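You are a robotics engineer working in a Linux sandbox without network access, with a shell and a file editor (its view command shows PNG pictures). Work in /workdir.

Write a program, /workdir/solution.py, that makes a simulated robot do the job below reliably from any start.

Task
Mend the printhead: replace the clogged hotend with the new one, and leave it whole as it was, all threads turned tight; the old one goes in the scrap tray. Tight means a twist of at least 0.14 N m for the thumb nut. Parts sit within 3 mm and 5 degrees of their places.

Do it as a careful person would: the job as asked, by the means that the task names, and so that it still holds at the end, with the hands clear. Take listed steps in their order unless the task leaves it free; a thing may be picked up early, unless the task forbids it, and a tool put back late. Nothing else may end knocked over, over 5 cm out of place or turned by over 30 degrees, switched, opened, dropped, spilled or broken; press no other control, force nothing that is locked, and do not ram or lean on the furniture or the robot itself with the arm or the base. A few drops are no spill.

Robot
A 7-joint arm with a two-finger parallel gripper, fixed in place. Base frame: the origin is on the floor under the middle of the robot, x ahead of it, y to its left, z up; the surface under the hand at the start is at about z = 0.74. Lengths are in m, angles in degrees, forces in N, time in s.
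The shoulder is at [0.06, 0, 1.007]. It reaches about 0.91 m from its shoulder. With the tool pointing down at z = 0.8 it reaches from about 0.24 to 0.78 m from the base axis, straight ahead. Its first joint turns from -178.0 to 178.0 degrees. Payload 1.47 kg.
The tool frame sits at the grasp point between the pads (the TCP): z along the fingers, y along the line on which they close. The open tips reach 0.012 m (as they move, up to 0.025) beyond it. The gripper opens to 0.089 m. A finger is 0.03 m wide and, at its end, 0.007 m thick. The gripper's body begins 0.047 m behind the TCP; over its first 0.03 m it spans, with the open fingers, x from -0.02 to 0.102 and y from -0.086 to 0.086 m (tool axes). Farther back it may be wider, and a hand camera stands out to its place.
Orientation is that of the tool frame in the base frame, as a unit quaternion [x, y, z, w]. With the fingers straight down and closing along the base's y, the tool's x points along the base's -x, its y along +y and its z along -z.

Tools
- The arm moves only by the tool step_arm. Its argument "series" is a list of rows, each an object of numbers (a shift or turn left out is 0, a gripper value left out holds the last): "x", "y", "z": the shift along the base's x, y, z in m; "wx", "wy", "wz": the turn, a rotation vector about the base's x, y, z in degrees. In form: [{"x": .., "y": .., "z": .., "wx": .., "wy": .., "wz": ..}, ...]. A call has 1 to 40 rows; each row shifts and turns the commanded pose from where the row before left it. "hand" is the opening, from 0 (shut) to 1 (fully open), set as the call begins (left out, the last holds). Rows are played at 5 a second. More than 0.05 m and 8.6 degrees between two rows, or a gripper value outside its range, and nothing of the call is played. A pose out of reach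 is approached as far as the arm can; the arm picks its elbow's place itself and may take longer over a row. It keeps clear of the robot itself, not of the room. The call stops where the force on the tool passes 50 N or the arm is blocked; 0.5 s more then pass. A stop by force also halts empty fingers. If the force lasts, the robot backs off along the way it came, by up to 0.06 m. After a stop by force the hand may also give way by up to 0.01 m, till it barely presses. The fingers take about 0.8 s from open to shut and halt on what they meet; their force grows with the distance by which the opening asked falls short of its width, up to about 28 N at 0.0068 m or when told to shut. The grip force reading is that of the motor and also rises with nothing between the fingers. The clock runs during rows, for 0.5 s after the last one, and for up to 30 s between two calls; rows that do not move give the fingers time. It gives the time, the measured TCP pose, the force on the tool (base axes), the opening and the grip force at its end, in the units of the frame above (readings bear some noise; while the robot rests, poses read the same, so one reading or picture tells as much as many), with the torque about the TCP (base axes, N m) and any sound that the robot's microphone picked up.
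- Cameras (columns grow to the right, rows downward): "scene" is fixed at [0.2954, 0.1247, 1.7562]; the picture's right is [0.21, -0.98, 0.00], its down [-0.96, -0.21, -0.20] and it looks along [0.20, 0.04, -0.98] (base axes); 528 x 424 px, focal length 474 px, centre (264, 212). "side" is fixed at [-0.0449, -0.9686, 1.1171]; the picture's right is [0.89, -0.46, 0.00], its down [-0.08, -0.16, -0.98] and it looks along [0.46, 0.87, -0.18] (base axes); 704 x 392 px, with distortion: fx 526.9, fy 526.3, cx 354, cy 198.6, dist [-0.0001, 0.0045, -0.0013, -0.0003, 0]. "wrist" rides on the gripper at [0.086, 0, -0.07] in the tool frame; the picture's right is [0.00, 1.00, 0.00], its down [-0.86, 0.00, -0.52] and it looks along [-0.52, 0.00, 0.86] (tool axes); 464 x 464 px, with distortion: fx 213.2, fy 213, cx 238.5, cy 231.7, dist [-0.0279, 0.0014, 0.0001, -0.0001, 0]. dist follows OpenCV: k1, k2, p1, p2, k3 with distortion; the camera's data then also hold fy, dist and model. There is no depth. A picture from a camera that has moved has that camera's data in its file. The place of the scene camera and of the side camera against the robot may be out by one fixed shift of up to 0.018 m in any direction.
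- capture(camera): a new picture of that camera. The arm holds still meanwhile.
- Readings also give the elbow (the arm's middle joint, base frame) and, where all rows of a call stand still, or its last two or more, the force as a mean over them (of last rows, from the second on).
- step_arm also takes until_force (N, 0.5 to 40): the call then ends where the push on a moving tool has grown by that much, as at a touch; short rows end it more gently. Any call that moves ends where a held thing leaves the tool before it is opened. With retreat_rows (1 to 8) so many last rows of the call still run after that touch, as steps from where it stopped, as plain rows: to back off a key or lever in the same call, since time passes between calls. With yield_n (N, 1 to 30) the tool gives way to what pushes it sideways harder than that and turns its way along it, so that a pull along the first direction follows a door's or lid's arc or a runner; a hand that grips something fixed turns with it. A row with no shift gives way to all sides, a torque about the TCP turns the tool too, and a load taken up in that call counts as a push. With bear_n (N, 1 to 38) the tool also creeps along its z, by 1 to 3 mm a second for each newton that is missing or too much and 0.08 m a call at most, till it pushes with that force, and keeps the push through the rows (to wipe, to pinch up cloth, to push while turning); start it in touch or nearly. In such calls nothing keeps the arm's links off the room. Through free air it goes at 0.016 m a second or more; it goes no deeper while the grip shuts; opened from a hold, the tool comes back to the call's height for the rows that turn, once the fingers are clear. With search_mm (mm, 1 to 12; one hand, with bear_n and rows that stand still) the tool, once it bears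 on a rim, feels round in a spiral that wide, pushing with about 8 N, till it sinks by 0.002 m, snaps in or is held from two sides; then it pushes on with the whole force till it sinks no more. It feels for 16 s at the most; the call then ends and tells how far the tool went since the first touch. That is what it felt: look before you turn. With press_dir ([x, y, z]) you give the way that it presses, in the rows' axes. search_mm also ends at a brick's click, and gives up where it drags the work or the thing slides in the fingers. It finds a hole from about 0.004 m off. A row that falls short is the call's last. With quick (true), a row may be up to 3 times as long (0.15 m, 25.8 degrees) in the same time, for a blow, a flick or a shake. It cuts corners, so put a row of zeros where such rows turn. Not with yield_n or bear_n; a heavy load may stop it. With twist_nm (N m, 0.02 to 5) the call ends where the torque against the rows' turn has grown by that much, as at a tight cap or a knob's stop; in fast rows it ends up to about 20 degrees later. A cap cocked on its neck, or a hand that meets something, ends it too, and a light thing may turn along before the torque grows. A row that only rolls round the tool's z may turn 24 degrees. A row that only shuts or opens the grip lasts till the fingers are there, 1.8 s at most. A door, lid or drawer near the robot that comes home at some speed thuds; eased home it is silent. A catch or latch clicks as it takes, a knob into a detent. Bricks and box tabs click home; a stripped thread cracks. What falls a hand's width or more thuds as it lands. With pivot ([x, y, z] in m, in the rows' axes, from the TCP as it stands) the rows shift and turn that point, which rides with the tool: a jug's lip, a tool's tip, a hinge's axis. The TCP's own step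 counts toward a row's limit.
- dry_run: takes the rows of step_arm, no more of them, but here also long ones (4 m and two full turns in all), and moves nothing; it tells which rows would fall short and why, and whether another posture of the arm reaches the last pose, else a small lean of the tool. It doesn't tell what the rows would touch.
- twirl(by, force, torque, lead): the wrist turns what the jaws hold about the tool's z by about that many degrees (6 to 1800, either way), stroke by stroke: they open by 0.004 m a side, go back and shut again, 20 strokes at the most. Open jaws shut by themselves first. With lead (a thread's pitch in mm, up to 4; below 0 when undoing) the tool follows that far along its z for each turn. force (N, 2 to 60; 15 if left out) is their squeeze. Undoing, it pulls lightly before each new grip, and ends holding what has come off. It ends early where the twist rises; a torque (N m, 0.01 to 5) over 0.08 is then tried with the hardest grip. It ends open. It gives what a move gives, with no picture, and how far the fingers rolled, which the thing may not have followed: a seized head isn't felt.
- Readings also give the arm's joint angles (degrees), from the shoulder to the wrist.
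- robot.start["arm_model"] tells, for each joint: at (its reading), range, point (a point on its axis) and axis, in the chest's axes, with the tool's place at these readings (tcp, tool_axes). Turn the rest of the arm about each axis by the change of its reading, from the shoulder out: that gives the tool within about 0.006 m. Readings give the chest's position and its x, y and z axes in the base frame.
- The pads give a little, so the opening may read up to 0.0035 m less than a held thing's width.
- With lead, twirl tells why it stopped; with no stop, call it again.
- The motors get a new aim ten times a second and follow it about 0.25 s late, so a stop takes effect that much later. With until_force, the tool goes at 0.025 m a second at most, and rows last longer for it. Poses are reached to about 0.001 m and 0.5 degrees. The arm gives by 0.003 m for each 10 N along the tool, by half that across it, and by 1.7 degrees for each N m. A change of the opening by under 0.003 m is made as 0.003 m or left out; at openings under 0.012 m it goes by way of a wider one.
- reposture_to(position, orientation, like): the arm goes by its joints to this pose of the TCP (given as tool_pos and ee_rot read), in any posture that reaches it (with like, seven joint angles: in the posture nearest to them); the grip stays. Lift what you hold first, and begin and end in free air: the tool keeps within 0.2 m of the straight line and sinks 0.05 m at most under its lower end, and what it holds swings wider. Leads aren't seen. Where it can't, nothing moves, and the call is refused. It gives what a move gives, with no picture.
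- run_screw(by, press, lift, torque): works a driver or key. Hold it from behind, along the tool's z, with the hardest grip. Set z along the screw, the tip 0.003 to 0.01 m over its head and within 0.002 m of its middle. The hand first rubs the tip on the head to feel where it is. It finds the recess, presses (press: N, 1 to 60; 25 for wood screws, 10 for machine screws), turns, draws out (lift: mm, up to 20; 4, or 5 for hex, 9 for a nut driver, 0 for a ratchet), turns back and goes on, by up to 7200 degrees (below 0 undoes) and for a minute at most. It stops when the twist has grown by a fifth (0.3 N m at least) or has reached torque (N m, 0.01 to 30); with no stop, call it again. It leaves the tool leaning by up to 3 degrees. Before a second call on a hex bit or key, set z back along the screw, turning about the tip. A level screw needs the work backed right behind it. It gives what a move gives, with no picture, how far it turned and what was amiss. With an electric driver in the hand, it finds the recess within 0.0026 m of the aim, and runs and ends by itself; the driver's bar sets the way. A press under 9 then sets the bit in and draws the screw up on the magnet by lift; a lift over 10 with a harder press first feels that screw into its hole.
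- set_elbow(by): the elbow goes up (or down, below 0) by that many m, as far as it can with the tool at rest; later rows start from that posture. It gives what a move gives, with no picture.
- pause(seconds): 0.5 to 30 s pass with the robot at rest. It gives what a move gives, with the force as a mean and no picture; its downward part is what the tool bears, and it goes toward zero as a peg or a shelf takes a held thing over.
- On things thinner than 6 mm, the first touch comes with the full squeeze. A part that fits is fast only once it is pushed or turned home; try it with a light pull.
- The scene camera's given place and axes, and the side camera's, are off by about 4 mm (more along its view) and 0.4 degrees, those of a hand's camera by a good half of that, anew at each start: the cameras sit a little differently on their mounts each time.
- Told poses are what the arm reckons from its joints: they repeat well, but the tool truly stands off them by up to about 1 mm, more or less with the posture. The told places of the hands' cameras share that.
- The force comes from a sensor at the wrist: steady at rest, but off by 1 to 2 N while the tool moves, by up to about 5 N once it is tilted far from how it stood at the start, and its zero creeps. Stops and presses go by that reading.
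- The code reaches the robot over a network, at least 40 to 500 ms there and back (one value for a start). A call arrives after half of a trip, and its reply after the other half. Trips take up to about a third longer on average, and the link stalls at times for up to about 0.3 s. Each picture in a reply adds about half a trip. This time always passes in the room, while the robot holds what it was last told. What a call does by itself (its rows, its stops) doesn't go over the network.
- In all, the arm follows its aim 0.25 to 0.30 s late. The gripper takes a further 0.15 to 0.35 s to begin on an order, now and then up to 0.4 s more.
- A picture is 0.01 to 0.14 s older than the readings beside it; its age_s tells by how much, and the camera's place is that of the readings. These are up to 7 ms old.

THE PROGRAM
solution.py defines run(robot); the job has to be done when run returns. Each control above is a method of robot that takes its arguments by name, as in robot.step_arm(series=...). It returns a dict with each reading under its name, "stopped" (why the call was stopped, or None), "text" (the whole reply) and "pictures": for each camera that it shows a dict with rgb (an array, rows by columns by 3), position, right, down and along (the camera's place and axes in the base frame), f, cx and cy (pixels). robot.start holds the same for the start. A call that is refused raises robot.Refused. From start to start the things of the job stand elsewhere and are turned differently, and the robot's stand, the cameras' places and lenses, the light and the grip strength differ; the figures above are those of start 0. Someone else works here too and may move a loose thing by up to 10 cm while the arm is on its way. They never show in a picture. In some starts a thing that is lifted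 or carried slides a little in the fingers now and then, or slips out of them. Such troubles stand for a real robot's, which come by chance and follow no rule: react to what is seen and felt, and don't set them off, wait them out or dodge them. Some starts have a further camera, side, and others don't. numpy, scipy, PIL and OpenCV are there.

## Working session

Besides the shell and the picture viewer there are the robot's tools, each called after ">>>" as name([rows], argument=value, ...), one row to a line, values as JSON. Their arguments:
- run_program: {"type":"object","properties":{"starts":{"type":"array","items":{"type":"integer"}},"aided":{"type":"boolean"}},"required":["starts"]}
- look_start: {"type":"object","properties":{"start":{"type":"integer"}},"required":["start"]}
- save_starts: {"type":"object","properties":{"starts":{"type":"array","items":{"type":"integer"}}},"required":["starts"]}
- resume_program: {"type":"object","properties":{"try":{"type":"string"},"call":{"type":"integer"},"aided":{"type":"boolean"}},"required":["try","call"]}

Start 0 reads:
t: 0.0
tool_pos: [0.4588, 0.0601, 1.0186]
ee_rot: [0.0, 1.0, 0.0, 0.0]
force: [0.0, 0.0, 0.0]
wrist_torque: [0.0, 0.0, 0.0]
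grip_width: 0.0888
grip_force: 0.2
joint angles: [51.6, -18.7, -37.8, 123.1, -11.9, 72.2, -161.1]
elbow: [0.0509, -0.0631, 1.2981]
chest position: [-0.0002, -0.0, 1.007]
chest axes: [[1.0, 0.0004, 0.0], [-0.0004, 1.0, 0.0], [0.0, 0.0, 1.0]]
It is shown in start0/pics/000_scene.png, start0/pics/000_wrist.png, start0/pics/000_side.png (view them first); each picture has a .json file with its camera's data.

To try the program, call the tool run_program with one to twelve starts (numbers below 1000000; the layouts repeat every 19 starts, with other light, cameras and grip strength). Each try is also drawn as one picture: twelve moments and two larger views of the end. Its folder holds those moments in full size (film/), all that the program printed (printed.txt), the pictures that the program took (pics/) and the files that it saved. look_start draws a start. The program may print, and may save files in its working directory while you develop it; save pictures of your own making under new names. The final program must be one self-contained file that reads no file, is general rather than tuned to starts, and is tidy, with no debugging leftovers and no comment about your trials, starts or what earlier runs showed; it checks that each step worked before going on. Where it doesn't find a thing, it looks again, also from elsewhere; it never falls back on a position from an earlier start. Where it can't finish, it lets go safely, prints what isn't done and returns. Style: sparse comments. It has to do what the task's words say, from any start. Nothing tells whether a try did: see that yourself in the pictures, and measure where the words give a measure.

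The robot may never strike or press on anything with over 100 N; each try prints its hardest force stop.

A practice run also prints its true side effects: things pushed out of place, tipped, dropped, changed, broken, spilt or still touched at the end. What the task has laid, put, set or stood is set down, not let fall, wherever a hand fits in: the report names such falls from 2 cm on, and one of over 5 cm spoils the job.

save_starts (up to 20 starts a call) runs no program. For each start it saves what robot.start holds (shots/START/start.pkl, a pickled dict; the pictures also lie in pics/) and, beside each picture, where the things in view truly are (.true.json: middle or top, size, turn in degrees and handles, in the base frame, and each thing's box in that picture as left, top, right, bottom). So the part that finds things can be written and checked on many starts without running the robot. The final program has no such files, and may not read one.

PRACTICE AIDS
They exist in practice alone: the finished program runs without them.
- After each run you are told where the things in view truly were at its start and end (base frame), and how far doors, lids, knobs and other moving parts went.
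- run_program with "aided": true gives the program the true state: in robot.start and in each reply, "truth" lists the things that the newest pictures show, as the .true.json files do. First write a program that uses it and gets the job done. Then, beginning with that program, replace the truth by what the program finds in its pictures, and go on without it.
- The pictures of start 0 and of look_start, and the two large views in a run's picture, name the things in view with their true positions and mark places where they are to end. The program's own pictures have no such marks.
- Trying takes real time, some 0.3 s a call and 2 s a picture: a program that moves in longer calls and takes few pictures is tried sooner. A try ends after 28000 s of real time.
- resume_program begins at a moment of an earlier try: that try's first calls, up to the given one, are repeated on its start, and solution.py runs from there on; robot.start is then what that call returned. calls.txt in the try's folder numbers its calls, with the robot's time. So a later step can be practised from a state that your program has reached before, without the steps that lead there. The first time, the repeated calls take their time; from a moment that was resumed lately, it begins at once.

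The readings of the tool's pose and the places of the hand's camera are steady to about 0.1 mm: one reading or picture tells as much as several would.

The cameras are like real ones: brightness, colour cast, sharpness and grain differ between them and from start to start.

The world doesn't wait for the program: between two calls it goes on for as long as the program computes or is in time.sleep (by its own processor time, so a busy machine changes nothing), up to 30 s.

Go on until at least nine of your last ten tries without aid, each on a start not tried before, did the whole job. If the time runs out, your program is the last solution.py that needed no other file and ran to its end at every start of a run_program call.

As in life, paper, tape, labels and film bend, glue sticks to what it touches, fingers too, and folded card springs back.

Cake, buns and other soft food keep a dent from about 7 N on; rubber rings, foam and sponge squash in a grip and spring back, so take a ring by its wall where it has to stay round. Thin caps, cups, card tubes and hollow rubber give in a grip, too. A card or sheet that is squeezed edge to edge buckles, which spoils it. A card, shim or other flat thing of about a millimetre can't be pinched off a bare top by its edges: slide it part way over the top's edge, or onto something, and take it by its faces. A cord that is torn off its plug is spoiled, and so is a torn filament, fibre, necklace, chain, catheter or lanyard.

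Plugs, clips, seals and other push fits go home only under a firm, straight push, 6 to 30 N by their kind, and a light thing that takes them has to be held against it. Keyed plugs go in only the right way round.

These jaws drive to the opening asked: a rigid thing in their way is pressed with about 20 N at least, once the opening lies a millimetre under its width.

```bash
cd /workdir; ls -laR . | head -50; cat start0/pics/*.json; nproc; free -g
```

```text
.:
total 16
drwxr-xr-x  4 agent agent 4096 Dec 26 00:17 .
drwxr-xr-x 22 root  root  4096 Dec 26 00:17 ..
drwxr-xr-x  2 agent agent 4096 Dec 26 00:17 pics
drwxr-xr-x  3 agent agent 4096 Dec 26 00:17 start0

./pics:
total 8
drwxr-xr-x 2 agent agent 4096 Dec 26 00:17 .
drwxr-xr-x 4 agent agent 4096 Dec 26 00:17 ..

./start0:
total 12
drwxr-xr-x 3 agent agent 4096 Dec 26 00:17 .
drwxr-xr-x 4 agent agent 4096 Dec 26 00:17 ..
drwxr-xr-x 2 agent agent 4096 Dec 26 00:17 pics

./start0/pics:
total 992
drwxr-xr-x 2 agent agent   4096 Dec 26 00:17 .
drwxr-xr-x 3 agent agent   4096 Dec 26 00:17 ..
-rw-r--r-- 1 agent agent    197 Jan  1  1970 000_scene.json
-rw-r--r-- 1 agent agent 308105 Jan  1  1970 000_scene.png
-rw-r--r-- 1 agent agent    276 Jan  1  1970 000_side.json
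-rw-r--r-- 1 agent agent 407175 Jan  1  1970 000_side.png
-rw-r--r-- 1 agent agent    272 Jan  1  1970 000_wrist.json
-rw-r--r-- 1 agent agent 270760 Jan  1  1970 000_wrist.png
{"position": [0.2954, 0.1247, 1.7562], "right": [0.2128, -0.9771, 0.0], "down": [-0.9566, -0.2083, -0.2038], "along": [0.1992, 0.0434, -0.979], "f": 473.8, "cx": 264.0, "cy": 212.0, "age_s": 0.108}{"position": [-0.0449, -0.9686, 1.1171], "right": [0.8868, -0.4622, 0.0], "down": [-0.0812, -0.1558, -0.9844], "along": [0.455, 0.873, -0.1757], "f": 526.9, "cx": 354.0, "cy": 198.6, "fy": 526.3, "dist": [-0.0001, 0.0045, -0.0013, -0.0003, 0], "model": "radial", "age_s": 0.1}{"position": [0.3731, 0.0608, 1.0885], "right": [-0.0, 1.0, 0.0004], "down": [0.8563, -0.0001, 0.5165], "along": [0.5165, 0.0004, -0.8563], "f": 213.2, "cx": 238.5, "cy": 231.7, "fy": 213.0, "dist": [-0.0279, 0.0014, 0.0001, -0.0001, 0], "model": "radial", "age_s": 0.105}2
               total        used        free      shared  buff/cache   available
Mem:               3           0           3           0           0           3
Swap:              0           0           0
```

View /workdir/start0/pics/000_scene.png

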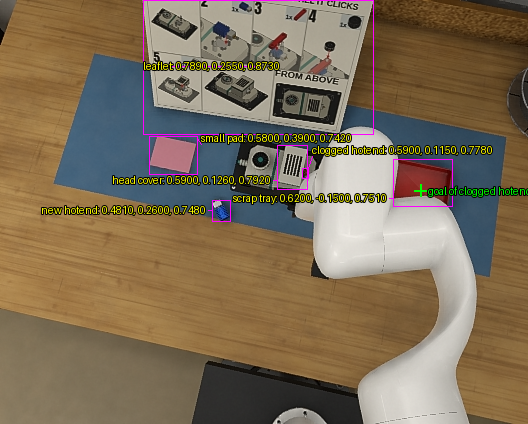

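View /workdir/start0/pics/000_wrist.png

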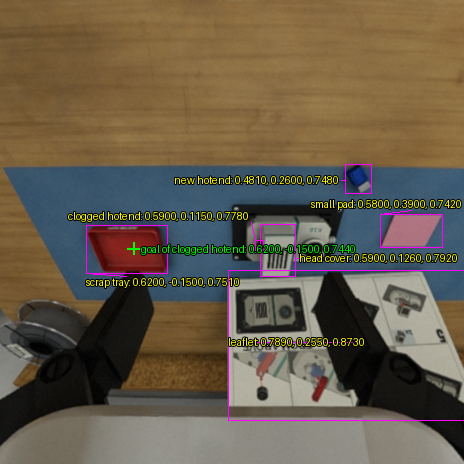

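View /workdir/start0/pics/000_side.png

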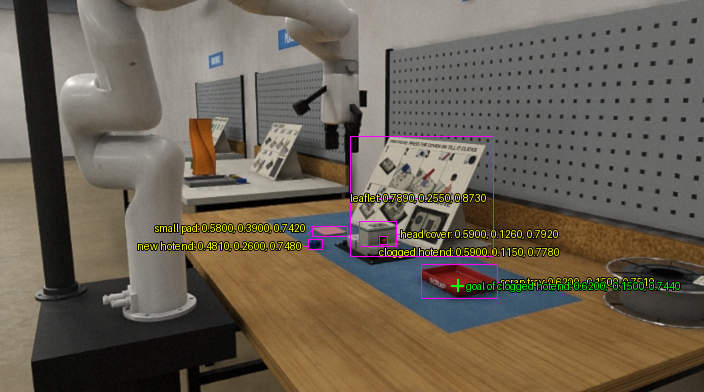

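>>> save_starts(starts=[0,1,2,3,4,5,6,7,8,9,10,11,12,13,14,15,16,17,18])

```text
shots/0: start.pkl, pics/000_scene.true.json, pics/000_wrist.true.json, pics/000_side.true.json
shots/1: start.pkl, pics/000_scene.true.json, pics/000_wrist.true.json, pics/000_side.true.json
shots/2: start.pkl, pics/000_scene.true.json, pics/000_wrist.true.json, pics/000_side.true.json
shots/3: start.pkl, pics/000_scene.true.json, pics/000_wrist.true.json, pics/000_side.true.json
shots/4: start.pkl, pics/000_scene.true.json, pics/000_wrist.true.json, pics/000_side.true.json
shots/5: start.pkl, pics/000_scene.true.json, pics/000_wrist.true.json, pics/000_side.true.json
shots/6: start.pkl, pics/000_scene.true.json, pics/000_wrist.true.json, pics/000_side.true.json
shots/7: start.pkl, pics/000_scene.true.json, pics/000_wrist.true.json, pics/000_side.true.json
shots/8: start.pkl, pics/000_scene.true.json, pics/000_wrist.true.json, pics/000_side.true.json
shots/9: start.pkl, pics/000_scene.true.json, pics/000_wrist.true.json, pics/000_side.true.json
shots/10: start.pkl, pics/000_scene.true.json, pics/000_wrist.true.json, pics/000_side.true.json
shots/11: start.pkl, pics/000_scene.true.json, pics/000_wrist.true.json, pics/000_side.true.json
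shots/12: start.pkl, pics/000_scene.true.json, pics/000_wrist.true.json, pics/000_side.true.json
shots/13: start.pkl, pics/000_scene.true.json, pics/000_wrist.true.json, pics/000_side.true.json
shots/14: start.pkl, pics/000_scene.true.json, pics/000_wrist.true.json, pics/000_side.true.json
shots/15: start.pkl, pics/000_scene.true.json, pics/000_wrist.true.json, pics/000_side.true.json
shots/16: start.pkl, pics/000_scene.true.json, pics/000_wrist.true.json, pics/000_side.true.json
shots/17: start.pkl, pics/000_scene.true.json, pics/000_wrist.true.json, pics/000_side.true.json
shots/18: start.pkl, pics/000_scene.true.json, pics/000_wrist.true.json, pics/000_side.true.json
```

```bash
cd /workdir; ls shots/0 shots/0/pics; cat shots/0/pics/*.true.json; python3 -c "
import pickle
d=pickle.load(open('shots/0/start.pkl','rb'))
for k,v in d.items():
    if k=='pictures':
        for c,p in v.items(): print(c,{a:(b if a!='rgb' else b.shape) for a,b in p.items()})
    else: print(k,':',v)
"; python3 -V; pip list 2>/dev/null
```

```text
shots/0:
pics
start.pkl

shots/0/pics:
000_scene.json
000_scene.png
000_scene.true.json
000_side.json
000_side.png
000_side.true.json
000_wrist.json
000_wrist.png
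000_wrist.true.json
{"time_s": 0.0, "things": [{"name": "new hotend", "centre": [0.481, 0.26, 0.748], "size": [0.048, 0.022, 0.016], "yaw": 40.0, "tilt": 0, "foot_top_z": [0.74, 0.756], "box": [212, 200, 230, 221]}, {"name": "head cover", "centre": [0.59, 0.126, 0.792], "size": [0.046, 0.08, 0.043], "yaw": -90.0, "tilt": 0, "foot_top_z": [0.77, 0.813], "box": [277, 145, 307, 189]}, {"name": "clogged hotend", "centre": [0.59, 0.115, 0.778], "size": [0.048, 0.022, 0.016], "yaw": -90.0, "tilt": 0, "foot_top_z": [0.77, 0.786], "box": [302, 168, 308, 178]}, {"name": "scrap tray", "top": [0.62, -0.15, 0.744], "size": [0.12, 0.09], "yaw": 90.0}, {"name": "scrap tray", "centre": [0.62, -0.15, 0.751], "size": [0.13, 0.1, 0.022], "yaw": -90.0, "tilt": 0, "foot_top_z": [0.74, 0.762], "box": [393, 159, 452, 206]}, {"name": "leaflet", "centre": [0.789, 0.255, 0.873], "size": [0.42, 0.193, 0.265], "yaw": -87.0, "tilt": 0, "foot_top_z": [0.74, 1.005], "box": [143, 0, 373, 134]}, {"name": "small pad", "centre": [0.58, 0.39, 0.742], "size": [0.09, 0.07, 0.005], "yaw": -90.0, "tilt": 0, "foot_top_z": [0.74, 0.745], "box": [149, 136, 197, 174]}]}{"time_s": 0.0, "things": [{"name": "new hotend", "centre": [0.481, 0.26, 0.748], "size": [0.048, 0.022, 0.016], "yaw": 40.0, "tilt": 0, "foot_top_z": [0.74, 0.756], "box": [308, 239, 322, 249]}, {"name": "head cover", "centre": [0.59, 0.126, 0.792], "size": [0.046, 0.08, 0.043], "yaw": -90.0, "tilt": 0, "foot_top_z": [0.77, 0.813], "box": [359, 221, 396, 246]}, {"name": "clogged hotend", "centre": [0.59, 0.115, 0.778], "size": [0.048, 0.022, 0.016], "yaw": -90.0, "tilt": 0, "foot_top_z": [0.77, 0.786], "box": [379, 236, 387, 244]}, {"name": "scrap tray", "top": [0.62, -0.15, 0.744], "size": [0.12, 0.09], "yaw": 90.0}, {"name": "scrap tray", "centre":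 [0.62, -0.15, 0.751], "size": [0.13, 0.1, 0.022], "yaw": -90.0, "tilt": 0, "foot_top_z": [0.74, 0.762], "box": [421, 264, 497, 298]}, {"name": "leaflet", "centre": [0.789, 0.255, 0.873], "size": [0.42, 0.193, 0.265], "yaw": -87.0, "tilt": 0, "foot_top_z": [0.74, 1.005], "box": [350, 136, 493, 256]}, {"name": "small pad", "centre": [0.58, 0.39, 0.742], "size": [0.09, 0.07, 0.005], "yaw": -90.0, "tilt": 0, "foot_top_z": [0.74, 0.745], "box": [312, 226, 347, 236]}]}{"time_s": 0.0, "things": [{"name": "new hotend", "centre": [0.481, 0.26, 0.748], "size": [0.048, 0.022, 0.016], "yaw": 40.0, "tilt": 0, "foot_top_z": [0.74, 0.756], "box": [345, 164, 371, 193]}, {"name": "head cover", "centre": [0.59, 0.126, 0.792], "size": [0.046, 0.08, 0.043], "yaw": -90.0, "tilt": 0, "foot_top_z": [0.77, 0.813], "box": [260, 224, 295, 276]}, {"name": "clogged hotend", "centre": [0.59, 0.115, 0.778], "size": [0.048, 0.022, 0.016], "yaw": -90.0, "tilt": 0, "foot_top_z": [0.77, 0.786], "box": [255, 240, 263, 252]}, {"name": "scrap tray", "top": [0.62, -0.15, 0.744], "size": [0.12, 0.09], "yaw": 90.0}, {"name": "scrap tray", "centre": [0.62, -0.15, 0.751], "size": [0.13, 0.1, 0.022], "yaw": -90.0, "tilt": 0, "foot_top_z": [0.74, 0.762], "box": [86, 225, 167, 273]}, {"name": "leaflet", "centre": [0.789, 0.255, 0.873], "size": [0.42, 0.193, 0.265], "yaw": -87.0, "tilt": 0, "foot_top_z": [0.74, 1.005], "box": [228, 270, 485, 420]}, {"name": "small pad", "centre": [0.58, 0.39, 0.742], "size": [0.09, 0.07, 0.005], "yaw": -90.0, "tilt": 0, "foot_top_z": [0.74, 0.745], "box": [380, 214, 442, 247]}]}stopped : None
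text : t: 0.0
tool_pos: [0.4588, 0.0601, 1.0186]
ee_rot: [0.0, 1.0, 0.0, 0.0]
force: [0.0, 0.0, 0.0]
wrist_torque: [0.0, 0.0, 0.0]
grip_width: 0.0888
grip_force: 0.2
joint angles: [51.6, -18.7, -37.8, 123.1, -11.9, 72.2, -161.1]
elbow: [0.0509, -0.0631, 1.2981]
chest position: [-0.0002, -0.0, 1.007]
chest axes: [[1.0, 0.0004, 0.0], [-0.0004, 1.0, 0.0], [0.0, 0.0, 1.0]]
t : 0.0
tool_pos : [0.4588, 0.0601, 1.0186]
ee_rot : [0.0, 1.0, 0.0, 0.0]
force : [0.0, 0.0, 0.0]
wrist_torque : [0.0, 0.0, 0.0]
grip_width : 0.0888
grip_force : 0.2
joint angles : [51.6, -18.7, -37.8, 123.1, -11.9, 72.2, -161.1]
elbow : [0.0509, -0.0631, 1.2981]
chest position : [-0.0002, -0.0, 1.007]
chest axes : [[1.0, 0.0004, 0.0], [-0.0004, 1.0, 0.0], [0.0, 0.0, 1.0]]
scene {'position': array([0.2954, 0.1247, 1.7562]), 'right': array([ 0.2128, -0.9771,  0.    ]), 'down': array([-0.9566, -0.2083, -0.2038]), 'along': array([ 0.1992,  0.0434, -0.979 ]), 'f': 473.8, 'cx': 264.0, 'cy': 212.0, 'age_s': 0.108, 'rgb': (424, 528, 3)}
wrist {'position': array([0.3731, 0.0608, 1.0885]), 'right': array([-0.e+00,  1.e+00,  4.e-04]), 'down': array([ 8.563e-01, -1.000e-04,  5.165e-01]), 'along': array([ 5.165e-01,  4.000e-04, -8.563e-01]), 'f': 213.2, 'cx': 238.5, 'cy': 231.7, 'fy': 213.0, 'dist': array([-0.0279,  0.0014,  0.0001, -0.0001,  0.    ]), 'model': 'radial', 'age_s': 0.105, 'rgb': (464, 464, 3)}
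side {'position': array([-0.0449, -0.9686,  1.1171]), 'right': array([ 0.8868, -0.4622,  0.    ]), 'down': array([-0.0812, -0.1558, -0.9844]), 'along': array([ 0.455 ,  0.873 , -0.1757]), 'f': 526.9, 'cx': 354.0, 'cy': 198.6, 'fy': 526.3, 'dist': array([-0.0001,  0.0045, -0.0013, -0.0003,  0.    ]), 'model': 'radial', 'age_s': 0.1, 'rgb': (392, 704, 3)}
arm_model : {'at': [51.56, -18.68, -37.82, 123.08, -11.88, 72.25, -161.12], 'range': [[-175.0, 175.0], [-116.0, 118.0], [-175.0, 175.0], [-3.0, 181.0], [-175.0, 175.0], [-95.0, 178.0], [-175.0, 175.0]], 'point': [[0.06, 0.0, 0.0], [0.06, 0.0, 0.0], [0.0017, -0.0735, 0.2776], [0.0513, -0.0627, 0.2909], [0.3869, 0.0353, 0.2586], [0.3869, 0.0353, 0.2586], [0.4588, 0.06, 0.1615]], 'axis': [[0.0, 0.0, 1.0], [-0.7832, 0.6218, 0.0], [-0.1991, -0.2508, 0.9473], [-0.2575, 0.9461, 0.1964], [0.9009, 0.3085, -0.3051], [-0.3239, 0.9461, 0.0004], [-0.0003, 0.0003, -1.0]], 'slides': [False, False, False, False, False, False, False], 'tcp': [0.4588, 0.06, 0.0117], 'tool_axes': [[-1.0, -0.0002, 0.0003], [-0.0002, 1.0, 0.0003], [-0.0003, 0.0003, -1.0]]}
Python 3.13.15
```

```bash
cd /workdir; python3 -c "
import pickle,json,glob
for s in range(19):
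    d=pickle.load(open(f'shots/{s}/start.pkl','rb'))
    print('==',s,d['tool_pos'],d['ee_rot'],d['joint angles'],d['chest position'], {c:(p['rgb'].shape,p['f'],p['position'].round(2).tolist()) for c,p in d['pictures'].items()})
    seen=set()
    for f in sorted(glob.glob(f'shots/{s}/pics/*.true.json')):
        for t in json.load(open(f))['things']:
            if 'centre' in t and t['name'] not in seen:
                seen.add(t['name']); print('   ',t['name'],t['centre'],t['size'],t['yaw'])
"
python3 -c "
from PIL import Image
import numpy as np
for cam in ['scene','wrist']:
  for part,(a,b) in enumerate([(0,9),(9,19)]):
    W=Image.new('RGB',(1600,1300))
    for i,s in enumerate(range(a,b)):
        im=Image.open(f'/workdir/shots/{s}/pics/000_{cam}.png'); im.thumbnail((400,430))
        W.paste(im,((i%4)*400,(i//4)*430))
    W.save(f'/workdir/pics/m_{cam}{part}.png')
"
```

```text
== 0 [0.4588, 0.0601, 1.0186] [0.0, 1.0, 0.0, 0.0] [51.6, -18.7, -37.8, 123.1, -11.9, 72.2, -161.1] [-0.0002, -0.0, 1.007] {'scene': ((424, 528, 3), 473.8, [0.3, 0.12, 1.76]), 'wrist': ((464, 464, 3), 213.2, [0.37, 0.06, 1.09]), 'side': ((392, 704, 3), 526.9, [-0.04, -0.97, 1.12])}
    new hotend [0.481, 0.26, 0.748] [0.048, 0.022, 0.016] 40.0
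    head cover [0.59, 0.126, 0.792] [0.046, 0.08, 0.043] -90.0
    clogged hotend [0.59, 0.115, 0.778] [0.048, 0.022, 0.016] -90.0
    scrap tray [0.62, -0.15, 0.751] [0.13, 0.1, 0.022] -90.0
    leaflet [0.789, 0.255, 0.873] [0.42, 0.193, 0.265] -87.0
    small pad [0.58, 0.39, 0.742] [0.09, 0.07, 0.005] -90.0
== 1 [0.379, 0.3329, 1.0165] [-0.002, 1.0, -0.001, 0.0] [44.8, -3.1, 1.4, 112.2, 0.0, 71.0, -134.0] [-0.0002, 0.0002, 1.0069] {'scene': ((424, 528, 3), 554.6, [0.68, -0.02, 1.75]), 'wrist': ((464, 464, 3), 213.2, [0.29, 0.33, 1.09]), 'side': ((392, 704, 3), 505.1, [0.27, -0.74, 1.18])}
    new hotend [0.631, 0.273, 0.748] [0.048, 0.022, 0.016] 84.0
    head cover [0.59, 0.026, 0.792] [0.046, 0.08, 0.043] -90.0
    clogged hotend [0.59, 0.015, 0.778] [0.048, 0.022, 0.016] -90.0
    small pad [0.58, 0.29, 0.742] [0.09, 0.07, 0.005] -90.0
== 2 [0.4276, 0.3189, 1.0118] [0.0, 1.0, -0.001, 0.0] [39.0, 1.9, 2.0, 107.3, -0.1, 70.9, -138.9] [0.0, -0.0002, 1.0069] {'scene': ((424, 528, 3), 542.6, [0.55, 0.0, 1.76]), 'wrist': ((464, 464, 3), 213.2, [0.34, 0.32, 1.08]), 'side': ((392, 704, 3), 526.9, [0.13, -0.61, 1.26])}
    new hotend [0.762, 0.105, 0.748] [0.048, 0.022, 0.016] 133.0
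    head cover [0.64, -0.024, 0.792] [0.046, 0.08, 0.043] -90.0
    clogged hotend [0.64, -0.035, 0.778] [0.048, 0.022, 0.016] -90.0
    small pad [0.63, 0.24, 0.742] [0.09, 0.07, 0.005] -90.0
== 3 [0.3609, -0.0684, 1.1096] [-0.001, 1.0, 0.0, 0.0] [-103.8, -65.8, 41.6, 117.9, 41.6, 114.3, 116.1] [0.0001, 0.0, 1.0069] {'scene': ((424, 528, 3), 582.5, [0.4, 0.1, 1.7]), 'wrist': ((464, 464, 3), 213.2, [0.28, -0.07, 1.18]), 'side': ((392, 704, 3), 526.9, [0.11, -0.51, 1.07])}
    new hotend [0.641, 0.361, 0.748] [0.048, 0.022, 0.016] 176.0
    head cover [0.64, 0.176, 0.792] [0.046, 0.08, 0.043] -90.0
    clogged hotend [0.64, 0.165, 0.778] [0.048, 0.022, 0.016] -90.0
== 4 [0.2676, 0.3632, 1.111] [0.0, 1.0, 0.001, 0.0] [59.4, -11.2, 0.7, 105.2, 0.2, 85.8, -120.0] [-0.0, 0.0001, 1.007] {'scene': ((424, 528, 3), 582.5, [0.37, 0.01, 1.78]), 'wrist': ((464, 464, 3), 213.2, [0.18, 0.36, 1.18]), 'side': ((392, 704, 3), 526.9, [0.23, -0.65, 1.2])}
    new hotend [0.753, 0.209, 0.752] [0.048, 0.022, 0.016] -65.0
    head cover [0.69, 0.176, 0.792] [0.046, 0.08, 0.043] -90.0
    clogged hotend [0.69, 0.165, 0.778] [0.048, 0.022, 0.016] -90.0
== 5 [0.4201, -0.0123, 1.0906] [0.0, 1.0, 0.0, 0.0] [-79.1, -46.3, 49.4, 116.4, 33.6, 96.5, 144.1] [-0.0001, 0.0, 1.0071] {'scene': ((424, 528, 3), 574.5, [0.41, -0.06, 1.67]), 'wrist': ((464, 464, 3), 213.2, [0.33, -0.01, 1.16]), 'side': ((392, 704, 3), 469.8, [0.41, -0.67, 1.23])}
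    new hotend [0.714, 0.245, 0.748] [0.048, 0.022, 0.016] 35.0
    head cover [0.64, 0.076, 0.792] [0.046, 0.08, 0.043] -90.0
    clogged hotend [0.64, 0.065, 0.778] [0.048, 0.022, 0.016] -90.0
== 6 [0.3684, -0.2044, 1.0828] [-0.001, 1.0, -0.001, 0.0] [-37.3, -21.0, 3.1, 118.8, 1.1, 82.1, 145.4] [-0.0002, -0.0002, 1.0069] {'scene': ((424, 528, 3), 582.5, [0.29, 0.12, 1.67]), 'wrist': ((464, 464, 3), 213.2, [0.28, -0.2, 1.15]), 'side': ((392, 704, 3), 526.9, [0.1, -0.95, 1.21])}
    new hotend [0.65, 0.173, 0.752] [0.048, 0.022, 0.016] -75.0
    head cover [0.59, 0.176, 0.792] [0.046, 0.08, 0.043] -90.0
    clogged hotend [0.59, 0.165, 0.778] [0.048, 0.022, 0.016] -90.0
    scrap tray [0.62, -0.1, 0.751] [0.13, 0.1, 0.022] -90.0
== 7 [0.4577, 0.0671, 1.0025] [0.0, 1.0, 0.0, 0.0] [53.0, -18.3, -38.8, 125.3, -12.1, 69.5, -160.1] [-0.0, -0.0001, 1.0072] {'scene': ((424, 528, 3), 525.7, [0.31, 0.05, 1.69]), 'wrist': ((464, 464, 3), 213.2, [0.37, 0.07, 1.07]), 'side': ((392, 704, 3), 526.9, [0.14, -0.54, 1.11])}
    new hotend [0.495, 0.355, 0.748] [0.048, 0.022, 0.016] -161.0
    head cover [0.59, 0.226, 0.792] [0.046, 0.08, 0.043] -90.0
    clogged hotend [0.59, 0.215, 0.778] [0.048, 0.022, 0.016] -90.0
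    scrap tray [0.62, -0.05, 0.751] [0.13, 0.1, 0.022] -90.0
    leaflet [0.824, 0.123, 0.873] [0.42, 0.193, 0.265] -96.0
== 8 [0.2713, 0.2919, 1.0493] [0.001, 1.0, 0.0, -0.001] [53.7, -23.1, 0.3, 126.0, 0.2, 77.1, -125.9] [0.0, 0.0002, 1.0069] {'scene': ((424, 528, 3), 554.5, [0.27, 0.08, 1.77]), 'wrist': ((464, 464, 3), 213.2, [0.19, 0.29, 1.12]), 'side': ((392, 704, 3), 526.9, [0.24, -0.63, 1.24])}
    new hotend [0.572, 0.467, 0.748] [0.048, 0.022, 0.016] 31.0
    head cover [0.64, 0.126, 0.792] [0.046, 0.08, 0.043] -90.0
    clogged hotend [0.64, 0.115, 0.778] [0.048, 0.022, 0.016] -90.0
== 9 [0.4518, 0.2732, 1.1] [0.0, 1.0, 0.002, -0.002] [34.0, 0.3, 0.8, 94.8, 0.2, 85.0, -145.2] [-0.0, -0.0002, 1.007] {'scene': ((424, 528, 3), 582.5, [0.29, -0.03, 1.68]), 'wrist': ((464, 464, 3), 213.2, [0.37, 0.27, 1.17]), 'side': ((392, 704, 3), 526.9, [0.12, -0.57, 1.24])}
    new hotend [0.585, 0.275, 0.753] [0.048, 0.022, 0.016] -132.0
    head cover [0.59, 0.076, 0.792] [0.046, 0.08, 0.043] -90.0
    clogged hotend [0.59, 0.065, 0.778] [0.048, 0.022, 0.016] -90.0
    small pad [0.574, 0.318, 0.742] [0.09, 0.07, 0.005] -97.0
== 10 [0.4599, 0.0517, 1.0327] [-0.001, 1.0, 0.001, 0.0] [49.8, -18.8, -36.9, 121.1, -11.5, 74.5, -162.6] [-0.0, -0.0, 1.0069] {'scene': ((424, 528, 3), 452.7, [0.68, 0.1, 1.69]), 'wrist': ((464, 464, 3), 213.2, [0.37, 0.05, 1.1]), 'side': ((392, 704, 3), 497.8, [0.3, -0.64, 1.22])}
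    new hotend [0.702, 0.027, 0.748] [0.048, 0.022, 0.016] 66.0
    head cover [0.59, 0.126, 0.792] [0.046, 0.08, 0.043] -90.0
    clogged hotend [0.59, 0.115, 0.778] [0.048, 0.022, 0.016] -90.0
    scrap tray [0.62, -0.15, 0.751] [0.13, 0.1, 0.022] -90.0
== 11 [0.2989, 0.28, 1.0368] [-0.001, 1.0, 0.0, 0.001] [48.4, -21.5, 1.0, 126.8, 0.3, 74.7, -130.9] [-0.0, -0.0002, 1.0071] {'scene': ((424, 528, 3), 546.3, [0.3, -0.14, 1.69]), 'wrist': ((464, 464, 3), 213.2, [0.21, 0.28, 1.11]), 'side': ((392, 704, 3), 526.9, [0.17, -0.66, 1.19])}
    new hotend [0.533, 0.184, 0.752] [0.048, 0.022, 0.016] -121.0
    head cover [0.59, 0.076, 0.792] [0.046, 0.08, 0.043] -90.0
    clogged hotend [0.59, 0.065, 0.778] [0.048, 0.022, 0.016] -90.0
    small pad [0.58, 0.34, 0.742] [0.09, 0.07, 0.005] -90.0
== 12 [0.3149, 0.3209, 1.0207] [-0.001, 1.0, 0.0, 0.0] [50.4, -13.1, 1.0, 121.8, 0.2, 71.3, -128.8] [-0.0001, -0.0, 1.0071] {'scene': ((424, 528, 3), 582.5, [0.39, 0.03, 1.72]), 'wrist': ((464, 464, 3), 213.2, [0.23, 0.32, 1.09]), 'side': ((392, 704, 3), 498.1, [0.36, -0.67, 1.21])}
    new hotend [0.577, 0.302, 0.748] [0.048, 0.022, 0.016] 75.0
    head cover [0.64, 0.126, 0.792] [0.046, 0.08, 0.043] -90.0
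    clogged hotend [0.64, 0.115, 0.778] [0.048, 0.022, 0.016] -90.0
    small pad [0.63, 0.39, 0.742] [0.09, 0.07, 0.005] -90.0
== 13 [0.4716, 0.2505, 1.0204] [-0.001, 1.0, 0.0, 0.0] [27.7, 0.7, 3.6, 107.3, -0.1, 72.0, -148.7] [0.0, -0.0, 1.007] {'scene': ((424, 528, 3), 582.5, [0.35, 0.08, 1.65]), 'wrist': ((464, 464, 3), 213.2, [0.38, 0.25, 1.09]), 'side': ((392, 704, 3), 505.4, [0.33, -0.55, 1.11])}
    new hotend [0.673, 0.392, 0.748] [0.048, 0.022, 0.016] -147.0
    head cover [0.64, 0.226, 0.792] [0.046, 0.08, 0.043] -90.0
    clogged hotend [0.64, 0.215, 0.778] [0.048, 0.022, 0.016] -90.0
    small pad [0.63, 0.49, 0.742] [0.09, 0.07, 0.005] -90.0
== 14 [0.4317, 0.3144, 1.0338] [0.0, 1.0, 0.0, 0.0] [38.2, 1.5, 2.1, 104.2, -0.1, 74.3, -139.7] [-0.0, -0.0001, 1.0071] {'scene': ((424, 528, 3), 582.5, [0.42, -0.04, 1.72]), 'wrist': ((464, 464, 3), 213.2, [0.35, 0.31, 1.1]), 'side': ((392, 704, 3), 477.7, [0.35, -0.71, 1.23])}
    new hotend [0.73, 0.191, 0.748] [0.048, 0.022, 0.016] -65.0
    head cover [0.64, 0.026, 0.792] [0.046, 0.08, 0.043] -90.0
    clogged hotend [0.64, 0.015, 0.778] [0.048, 0.022, 0.016] -90.0
    small pad [0.63, 0.29, 0.742] [0.09, 0.07, 0.005] -90.0
== 15 [0.2728, 0.4314, 1.0335] [0.0, 1.0, 0.0, 0.0] [61.1, 0.4, 2.7, 105.5, 0.0, 74.1, -116.2] [-0.0001, 0.0001, 1.0069] {'scene': ((424, 528, 3), 582.5, [0.0, 0.35, 2.06]), 'wrist': ((464, 464, 3), 213.2, [0.19, 0.43, 1.1]), 'side': ((392, 704, 3), 526.9, [0.56, -0.25, 1.15])}
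    new hotend [0.181, 0.687, 0.748] [0.048, 0.022, 0.016] -69.0
    head cover [0.363, 0.612, 0.792] [0.046, 0.08, 0.043] -45.0
    clogged hotend [0.371, 0.604, 0.778] [0.048, 0.022, 0.016] -45.0
    scrap tray [0.58, 0.438, 0.751] [0.13, 0.1, 0.022] -45.0
== 16 [0.4502, 0.118, 1.0248] [0.0, 1.0, 0.0, 0.0] [92.8, -34.7, -60.4, 119.9, -30.1, 80.4, -137.1] [-0.0001, -0.0001, 1.0068] {'scene': ((424, 528, 3), 553.5, [0.41, -0.02, 1.7]), 'wrist': ((464, 464, 3), 213.2, [0.36, 0.12, 1.09]), 'side': ((392, 704, 3), 526.9, [-0.1, -0.84, 1.33])}
    new hotend [0.653, 0.225, 0.748] [0.048, 0.022, 0.016] 150.0
    head cover [0.59, 0.076, 0.792] [0.046, 0.08, 0.043] -90.0
    clogged hotend [0.59, 0.065, 0.778] [0.048, 0.022, 0.016] -90.0
    small pad [0.58, 0.34, 0.742] [0.09, 0.07, 0.005] -90.0
== 17 [0.3859, 0.0671, 1.0644] [0.0, 1.0, 0.0, 0.0] [77.2, -46.2, -43.9, 125.6, -30.0, 91.2, -137.1] [0.0, -0.0, 1.0071] {'scene': ((424, 528, 3), 582.5, [0.25, 0.08, 1.66]), 'wrist': ((464, 464, 3), 213.2, [0.3, 0.07, 1.13]), 'side': ((392, 704, 3), 523.3, [0.16, -0.46, 1.23])}
    new hotend [0.665, 0.229, 0.75] [0.048, 0.022, 0.016] 69.0
    head cover [0.59, 0.226, 0.792] [0.046, 0.08, 0.043] -90.0
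    clogged hotend [0.59, 0.215, 0.778] [0.048, 0.022, 0.016] -90.0
    scrap tray [0.62, -0.05, 0.751] [0.13, 0.1, 0.022] -90.0
== 18 [0.4106, -0.3412, 1.0568] [0.001, 1.0, 0.001, 0.0] [-71.9, 2.2, 28.2, 99.8, -1.0, 78.3, 136.6] [0.0, -0.0, 1.007] {'scene': ((424, 528, 3), 511.6, [0.29, -0.07, 1.74]), 'wrist': ((464, 464, 3), 213.2, [0.32, -0.34, 1.13]), 'side': ((392, 704, 3), 526.9, [0.02, -0.73, 1.17])}
    new hotend [0.48, 0.126, 0.753] [0.048, 0.022, 0.016] 74.0
    head cover [0.59, 0.026, 0.792] [0.046, 0.08, 0.043] -90.0
    clogged hotend [0.59, 0.015, 0.778] [0.048, 0.022, 0.016] -90.0
    scrap tray [0.62, -0.25, 0.751] [0.13, 0.1, 0.022] -90.0
```

View /workdir/pics/m_scene0.png

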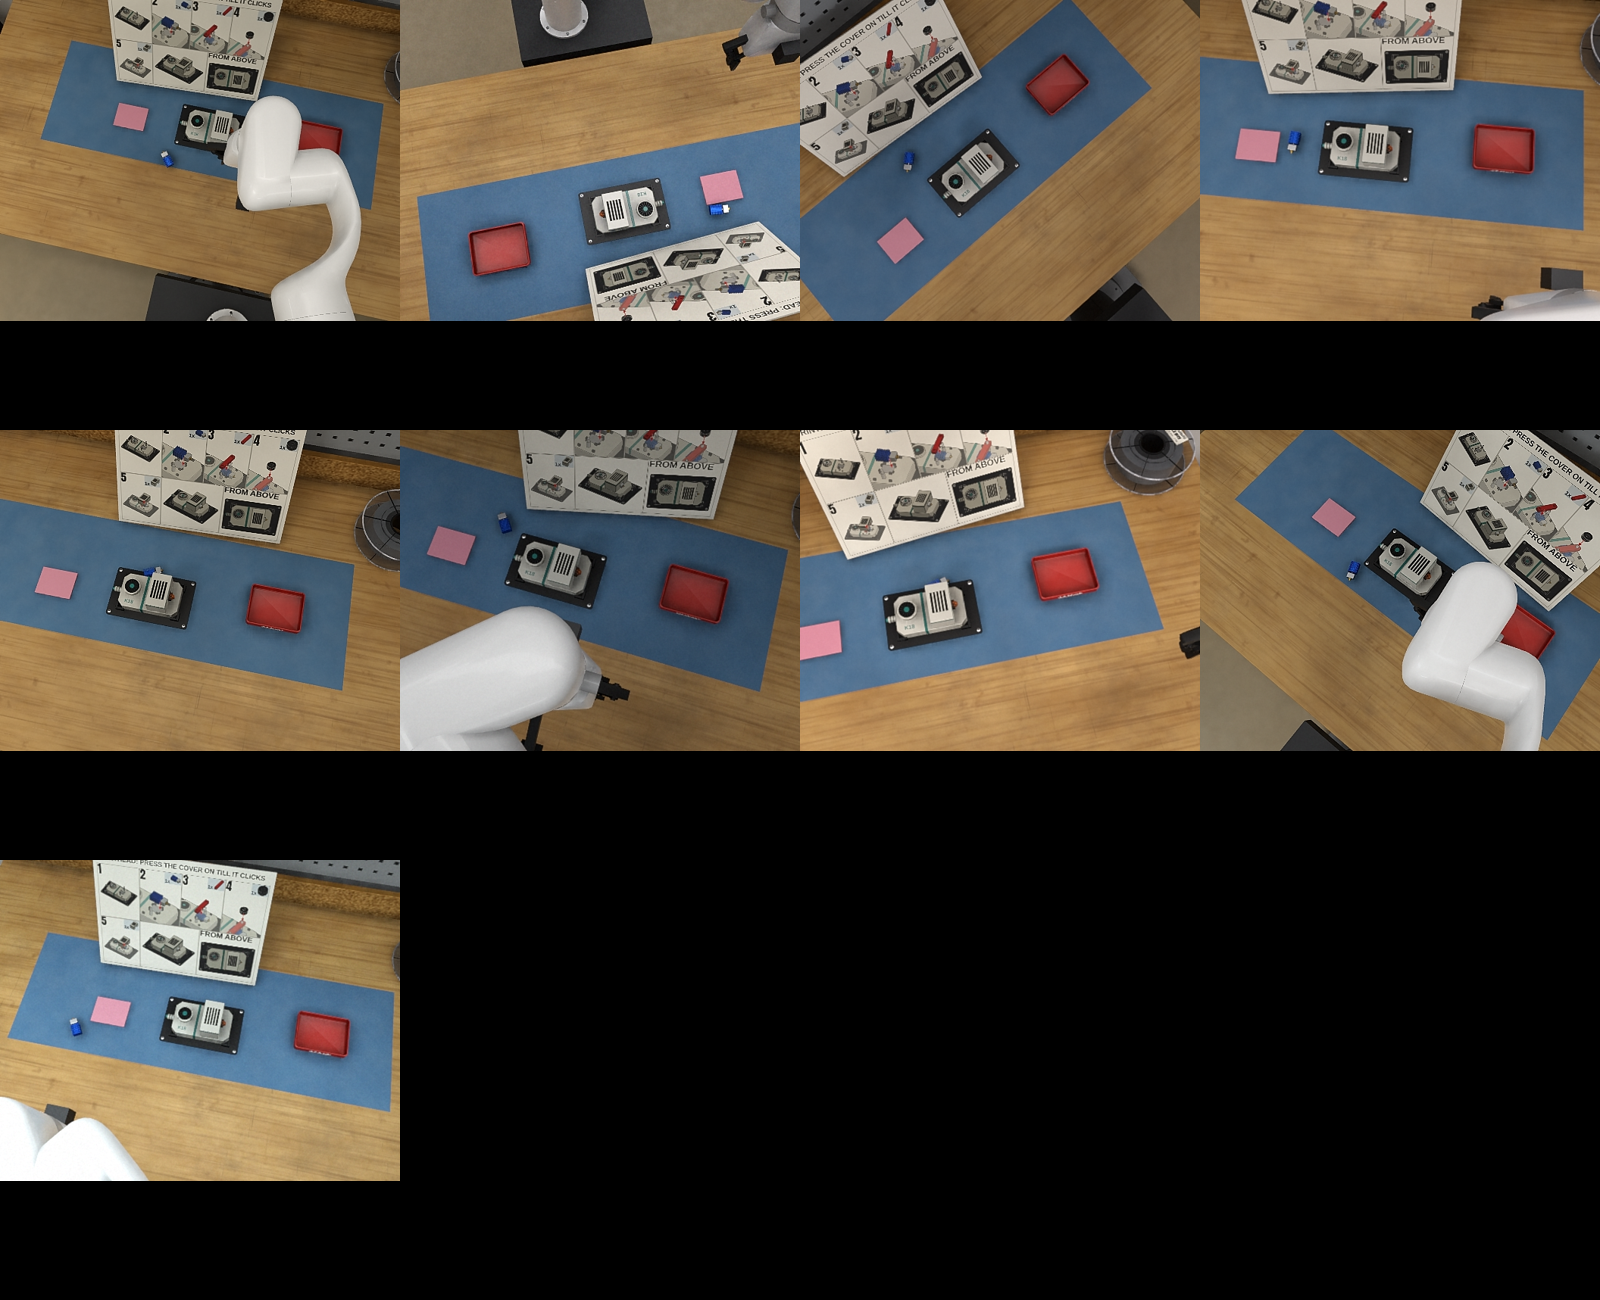

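View /workdir/pics/m_scene1.png

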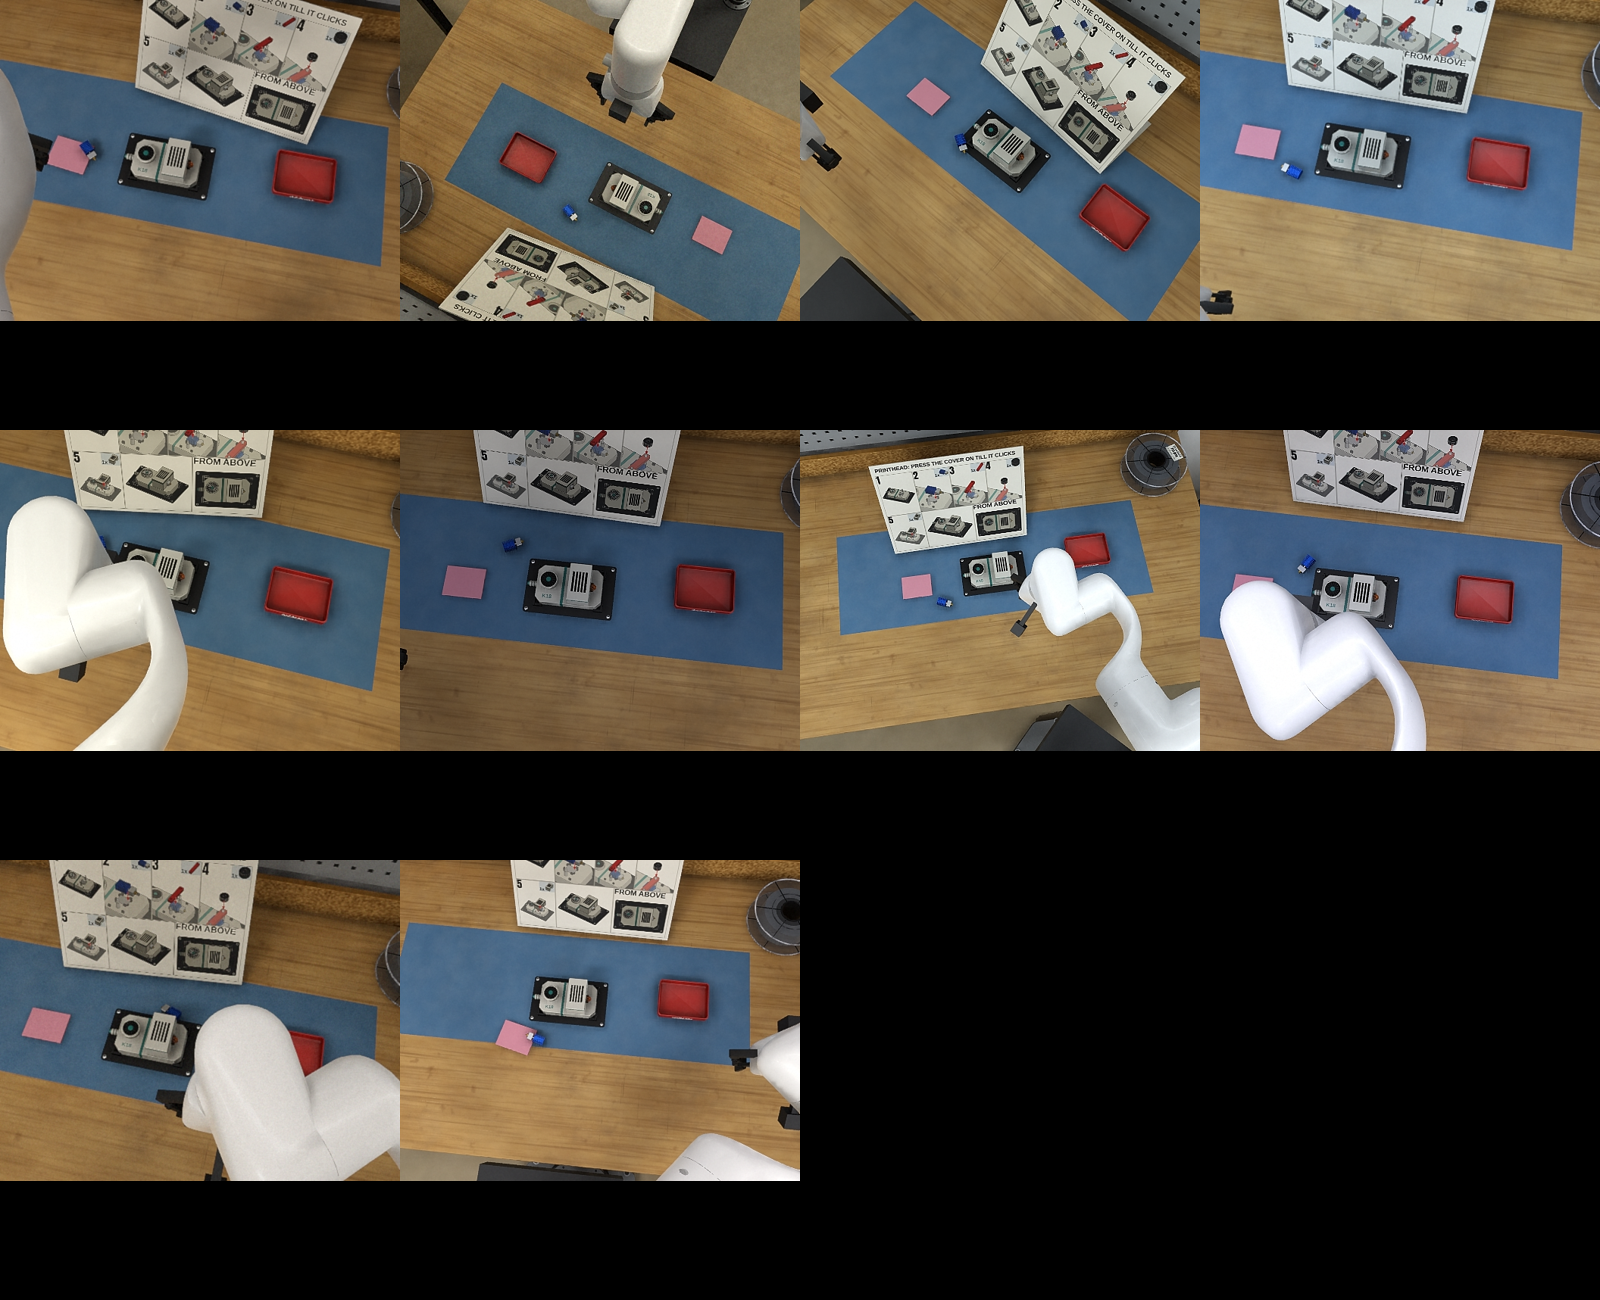

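```bash
mkdir -p /workdir/dev; cd /workdir; cat > dev/lib.py <<'EOF'
import numpy as np, cv2
from scipy.spatial.transform import Rotation as Rot
DOWN=Rot.from_quat([0,1,0,0])
def Rz(a): return Rot.from_euler('z',a,degrees=True)
def Ry(a): return Rot.from_euler('y',a,degrees=True)
def Rx(a): return Rot.from_euler('x',a,degrees=True)
class A:
    def __init__(s,robot):
        s.r=robot; s.last=robot.start
        s.p=np.array(robot.start['tool_pos'],float); s.R=Rot.from_quat(robot.start['ee_rot'])
    def rep(s,o,tag=''):
        s.last=o
        print(tag,'|',o['text'].replace('\n','; ').split('joint angles')[0],'J',o.get('joint angles'),'stopped',o['stopped'], '|', o['text'].split('chest axes')[-1].split('\n',1)[-1][:400] if '\n' in o['text'].split('chest axes')[-1] else '')
        return o
    def sync(s):
        s.p=np.array(s.last['tool_pos'],float); s.R=Rot.from_quat(s.last['ee_rot'])
    def go(s,p=None,R=None,step=0.03,astep=8,hold=0,tag='go',**k):
        p=s.p if p is None else np.array(p,float); R=s.R if R is None else R
        d=p-s.p; w=np.degrees((R*s.R.inv()).as_rotvec())
        n=int(max(1,np.ceil(np.linalg.norm(d)/step),np.ceil(np.linalg.norm(w)/astep)))
        rows=[dict(x=d[0]/n,y=d[1]/n,z=d[2]/n,wx=w[0]/n,wy=w[1]/n,wz=w[2]/n) for _ in range(n)]+[dict(x=0)]*hold
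        while rows:
            o=s.rep(s.r.step_arm(series=rows[:40],**k),tag); rows=rows[40:]
            if o['stopped']: s.sync(); return o
        s.p=p; s.R=R
        return o
    def cap(s,c='wrist'):
        return s.r.capture(camera=c)
    def look(s,target,dist,yaw,pitch):
        # camera axis pitch from straight down
        R=Rz(yaw)*Ry(-(pitch-31.1))*DOWN
        al=R.apply([-0.5165,0,0.8563]); cam=np.array(target)-al*dist
        return s.go(cam-R.apply([0.086,0,-0.07]),R)
EOF
cat > solution.py <<'EOF'
import sys; sys.path.insert(0,'/workdir/dev')
from lib import *
def run(robot):
    a=A(robot)
    print([m for m in dir(robot) if not m.startswith('_')])
    o=a.go([0.5,0.25,1.0]); print(o.keys(), o['pictures'].keys())
    a.look([0.78,0.255,0.88],0.27,0,60)
    for y in (0.38,0.255,0.13):
        a.look([0.80,y,0.92],0.185,0,62)
    for y in (0.13,0.255,0.38):
        a.look([0.735,y,0.83],0.19,0,50)
    a.go([0.5,0.2,0.95],DOWN)
    a.go([0.57,0.15,0.87],DOWN)
    a.go([0.59,0.126,0.84],DOWN)
    a.go([0.59,0.126,0.85],Rz(80)*DOWN)
    a.go([0.59,0.126,0.85],Rz(-80)*DOWN)
    a.go([0.481,0.26,0.87],Rz(0)*DOWN)
    a.go([0.481,0.26,0.785],Rz(0)*DOWN)
    a.go([0.481,0.26,0.785],Rz(-50)*DOWN)
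    a.go([0.481,0.26,0.785],Rz(40)*DOWN)
EOF
```

```text
(no output)
```

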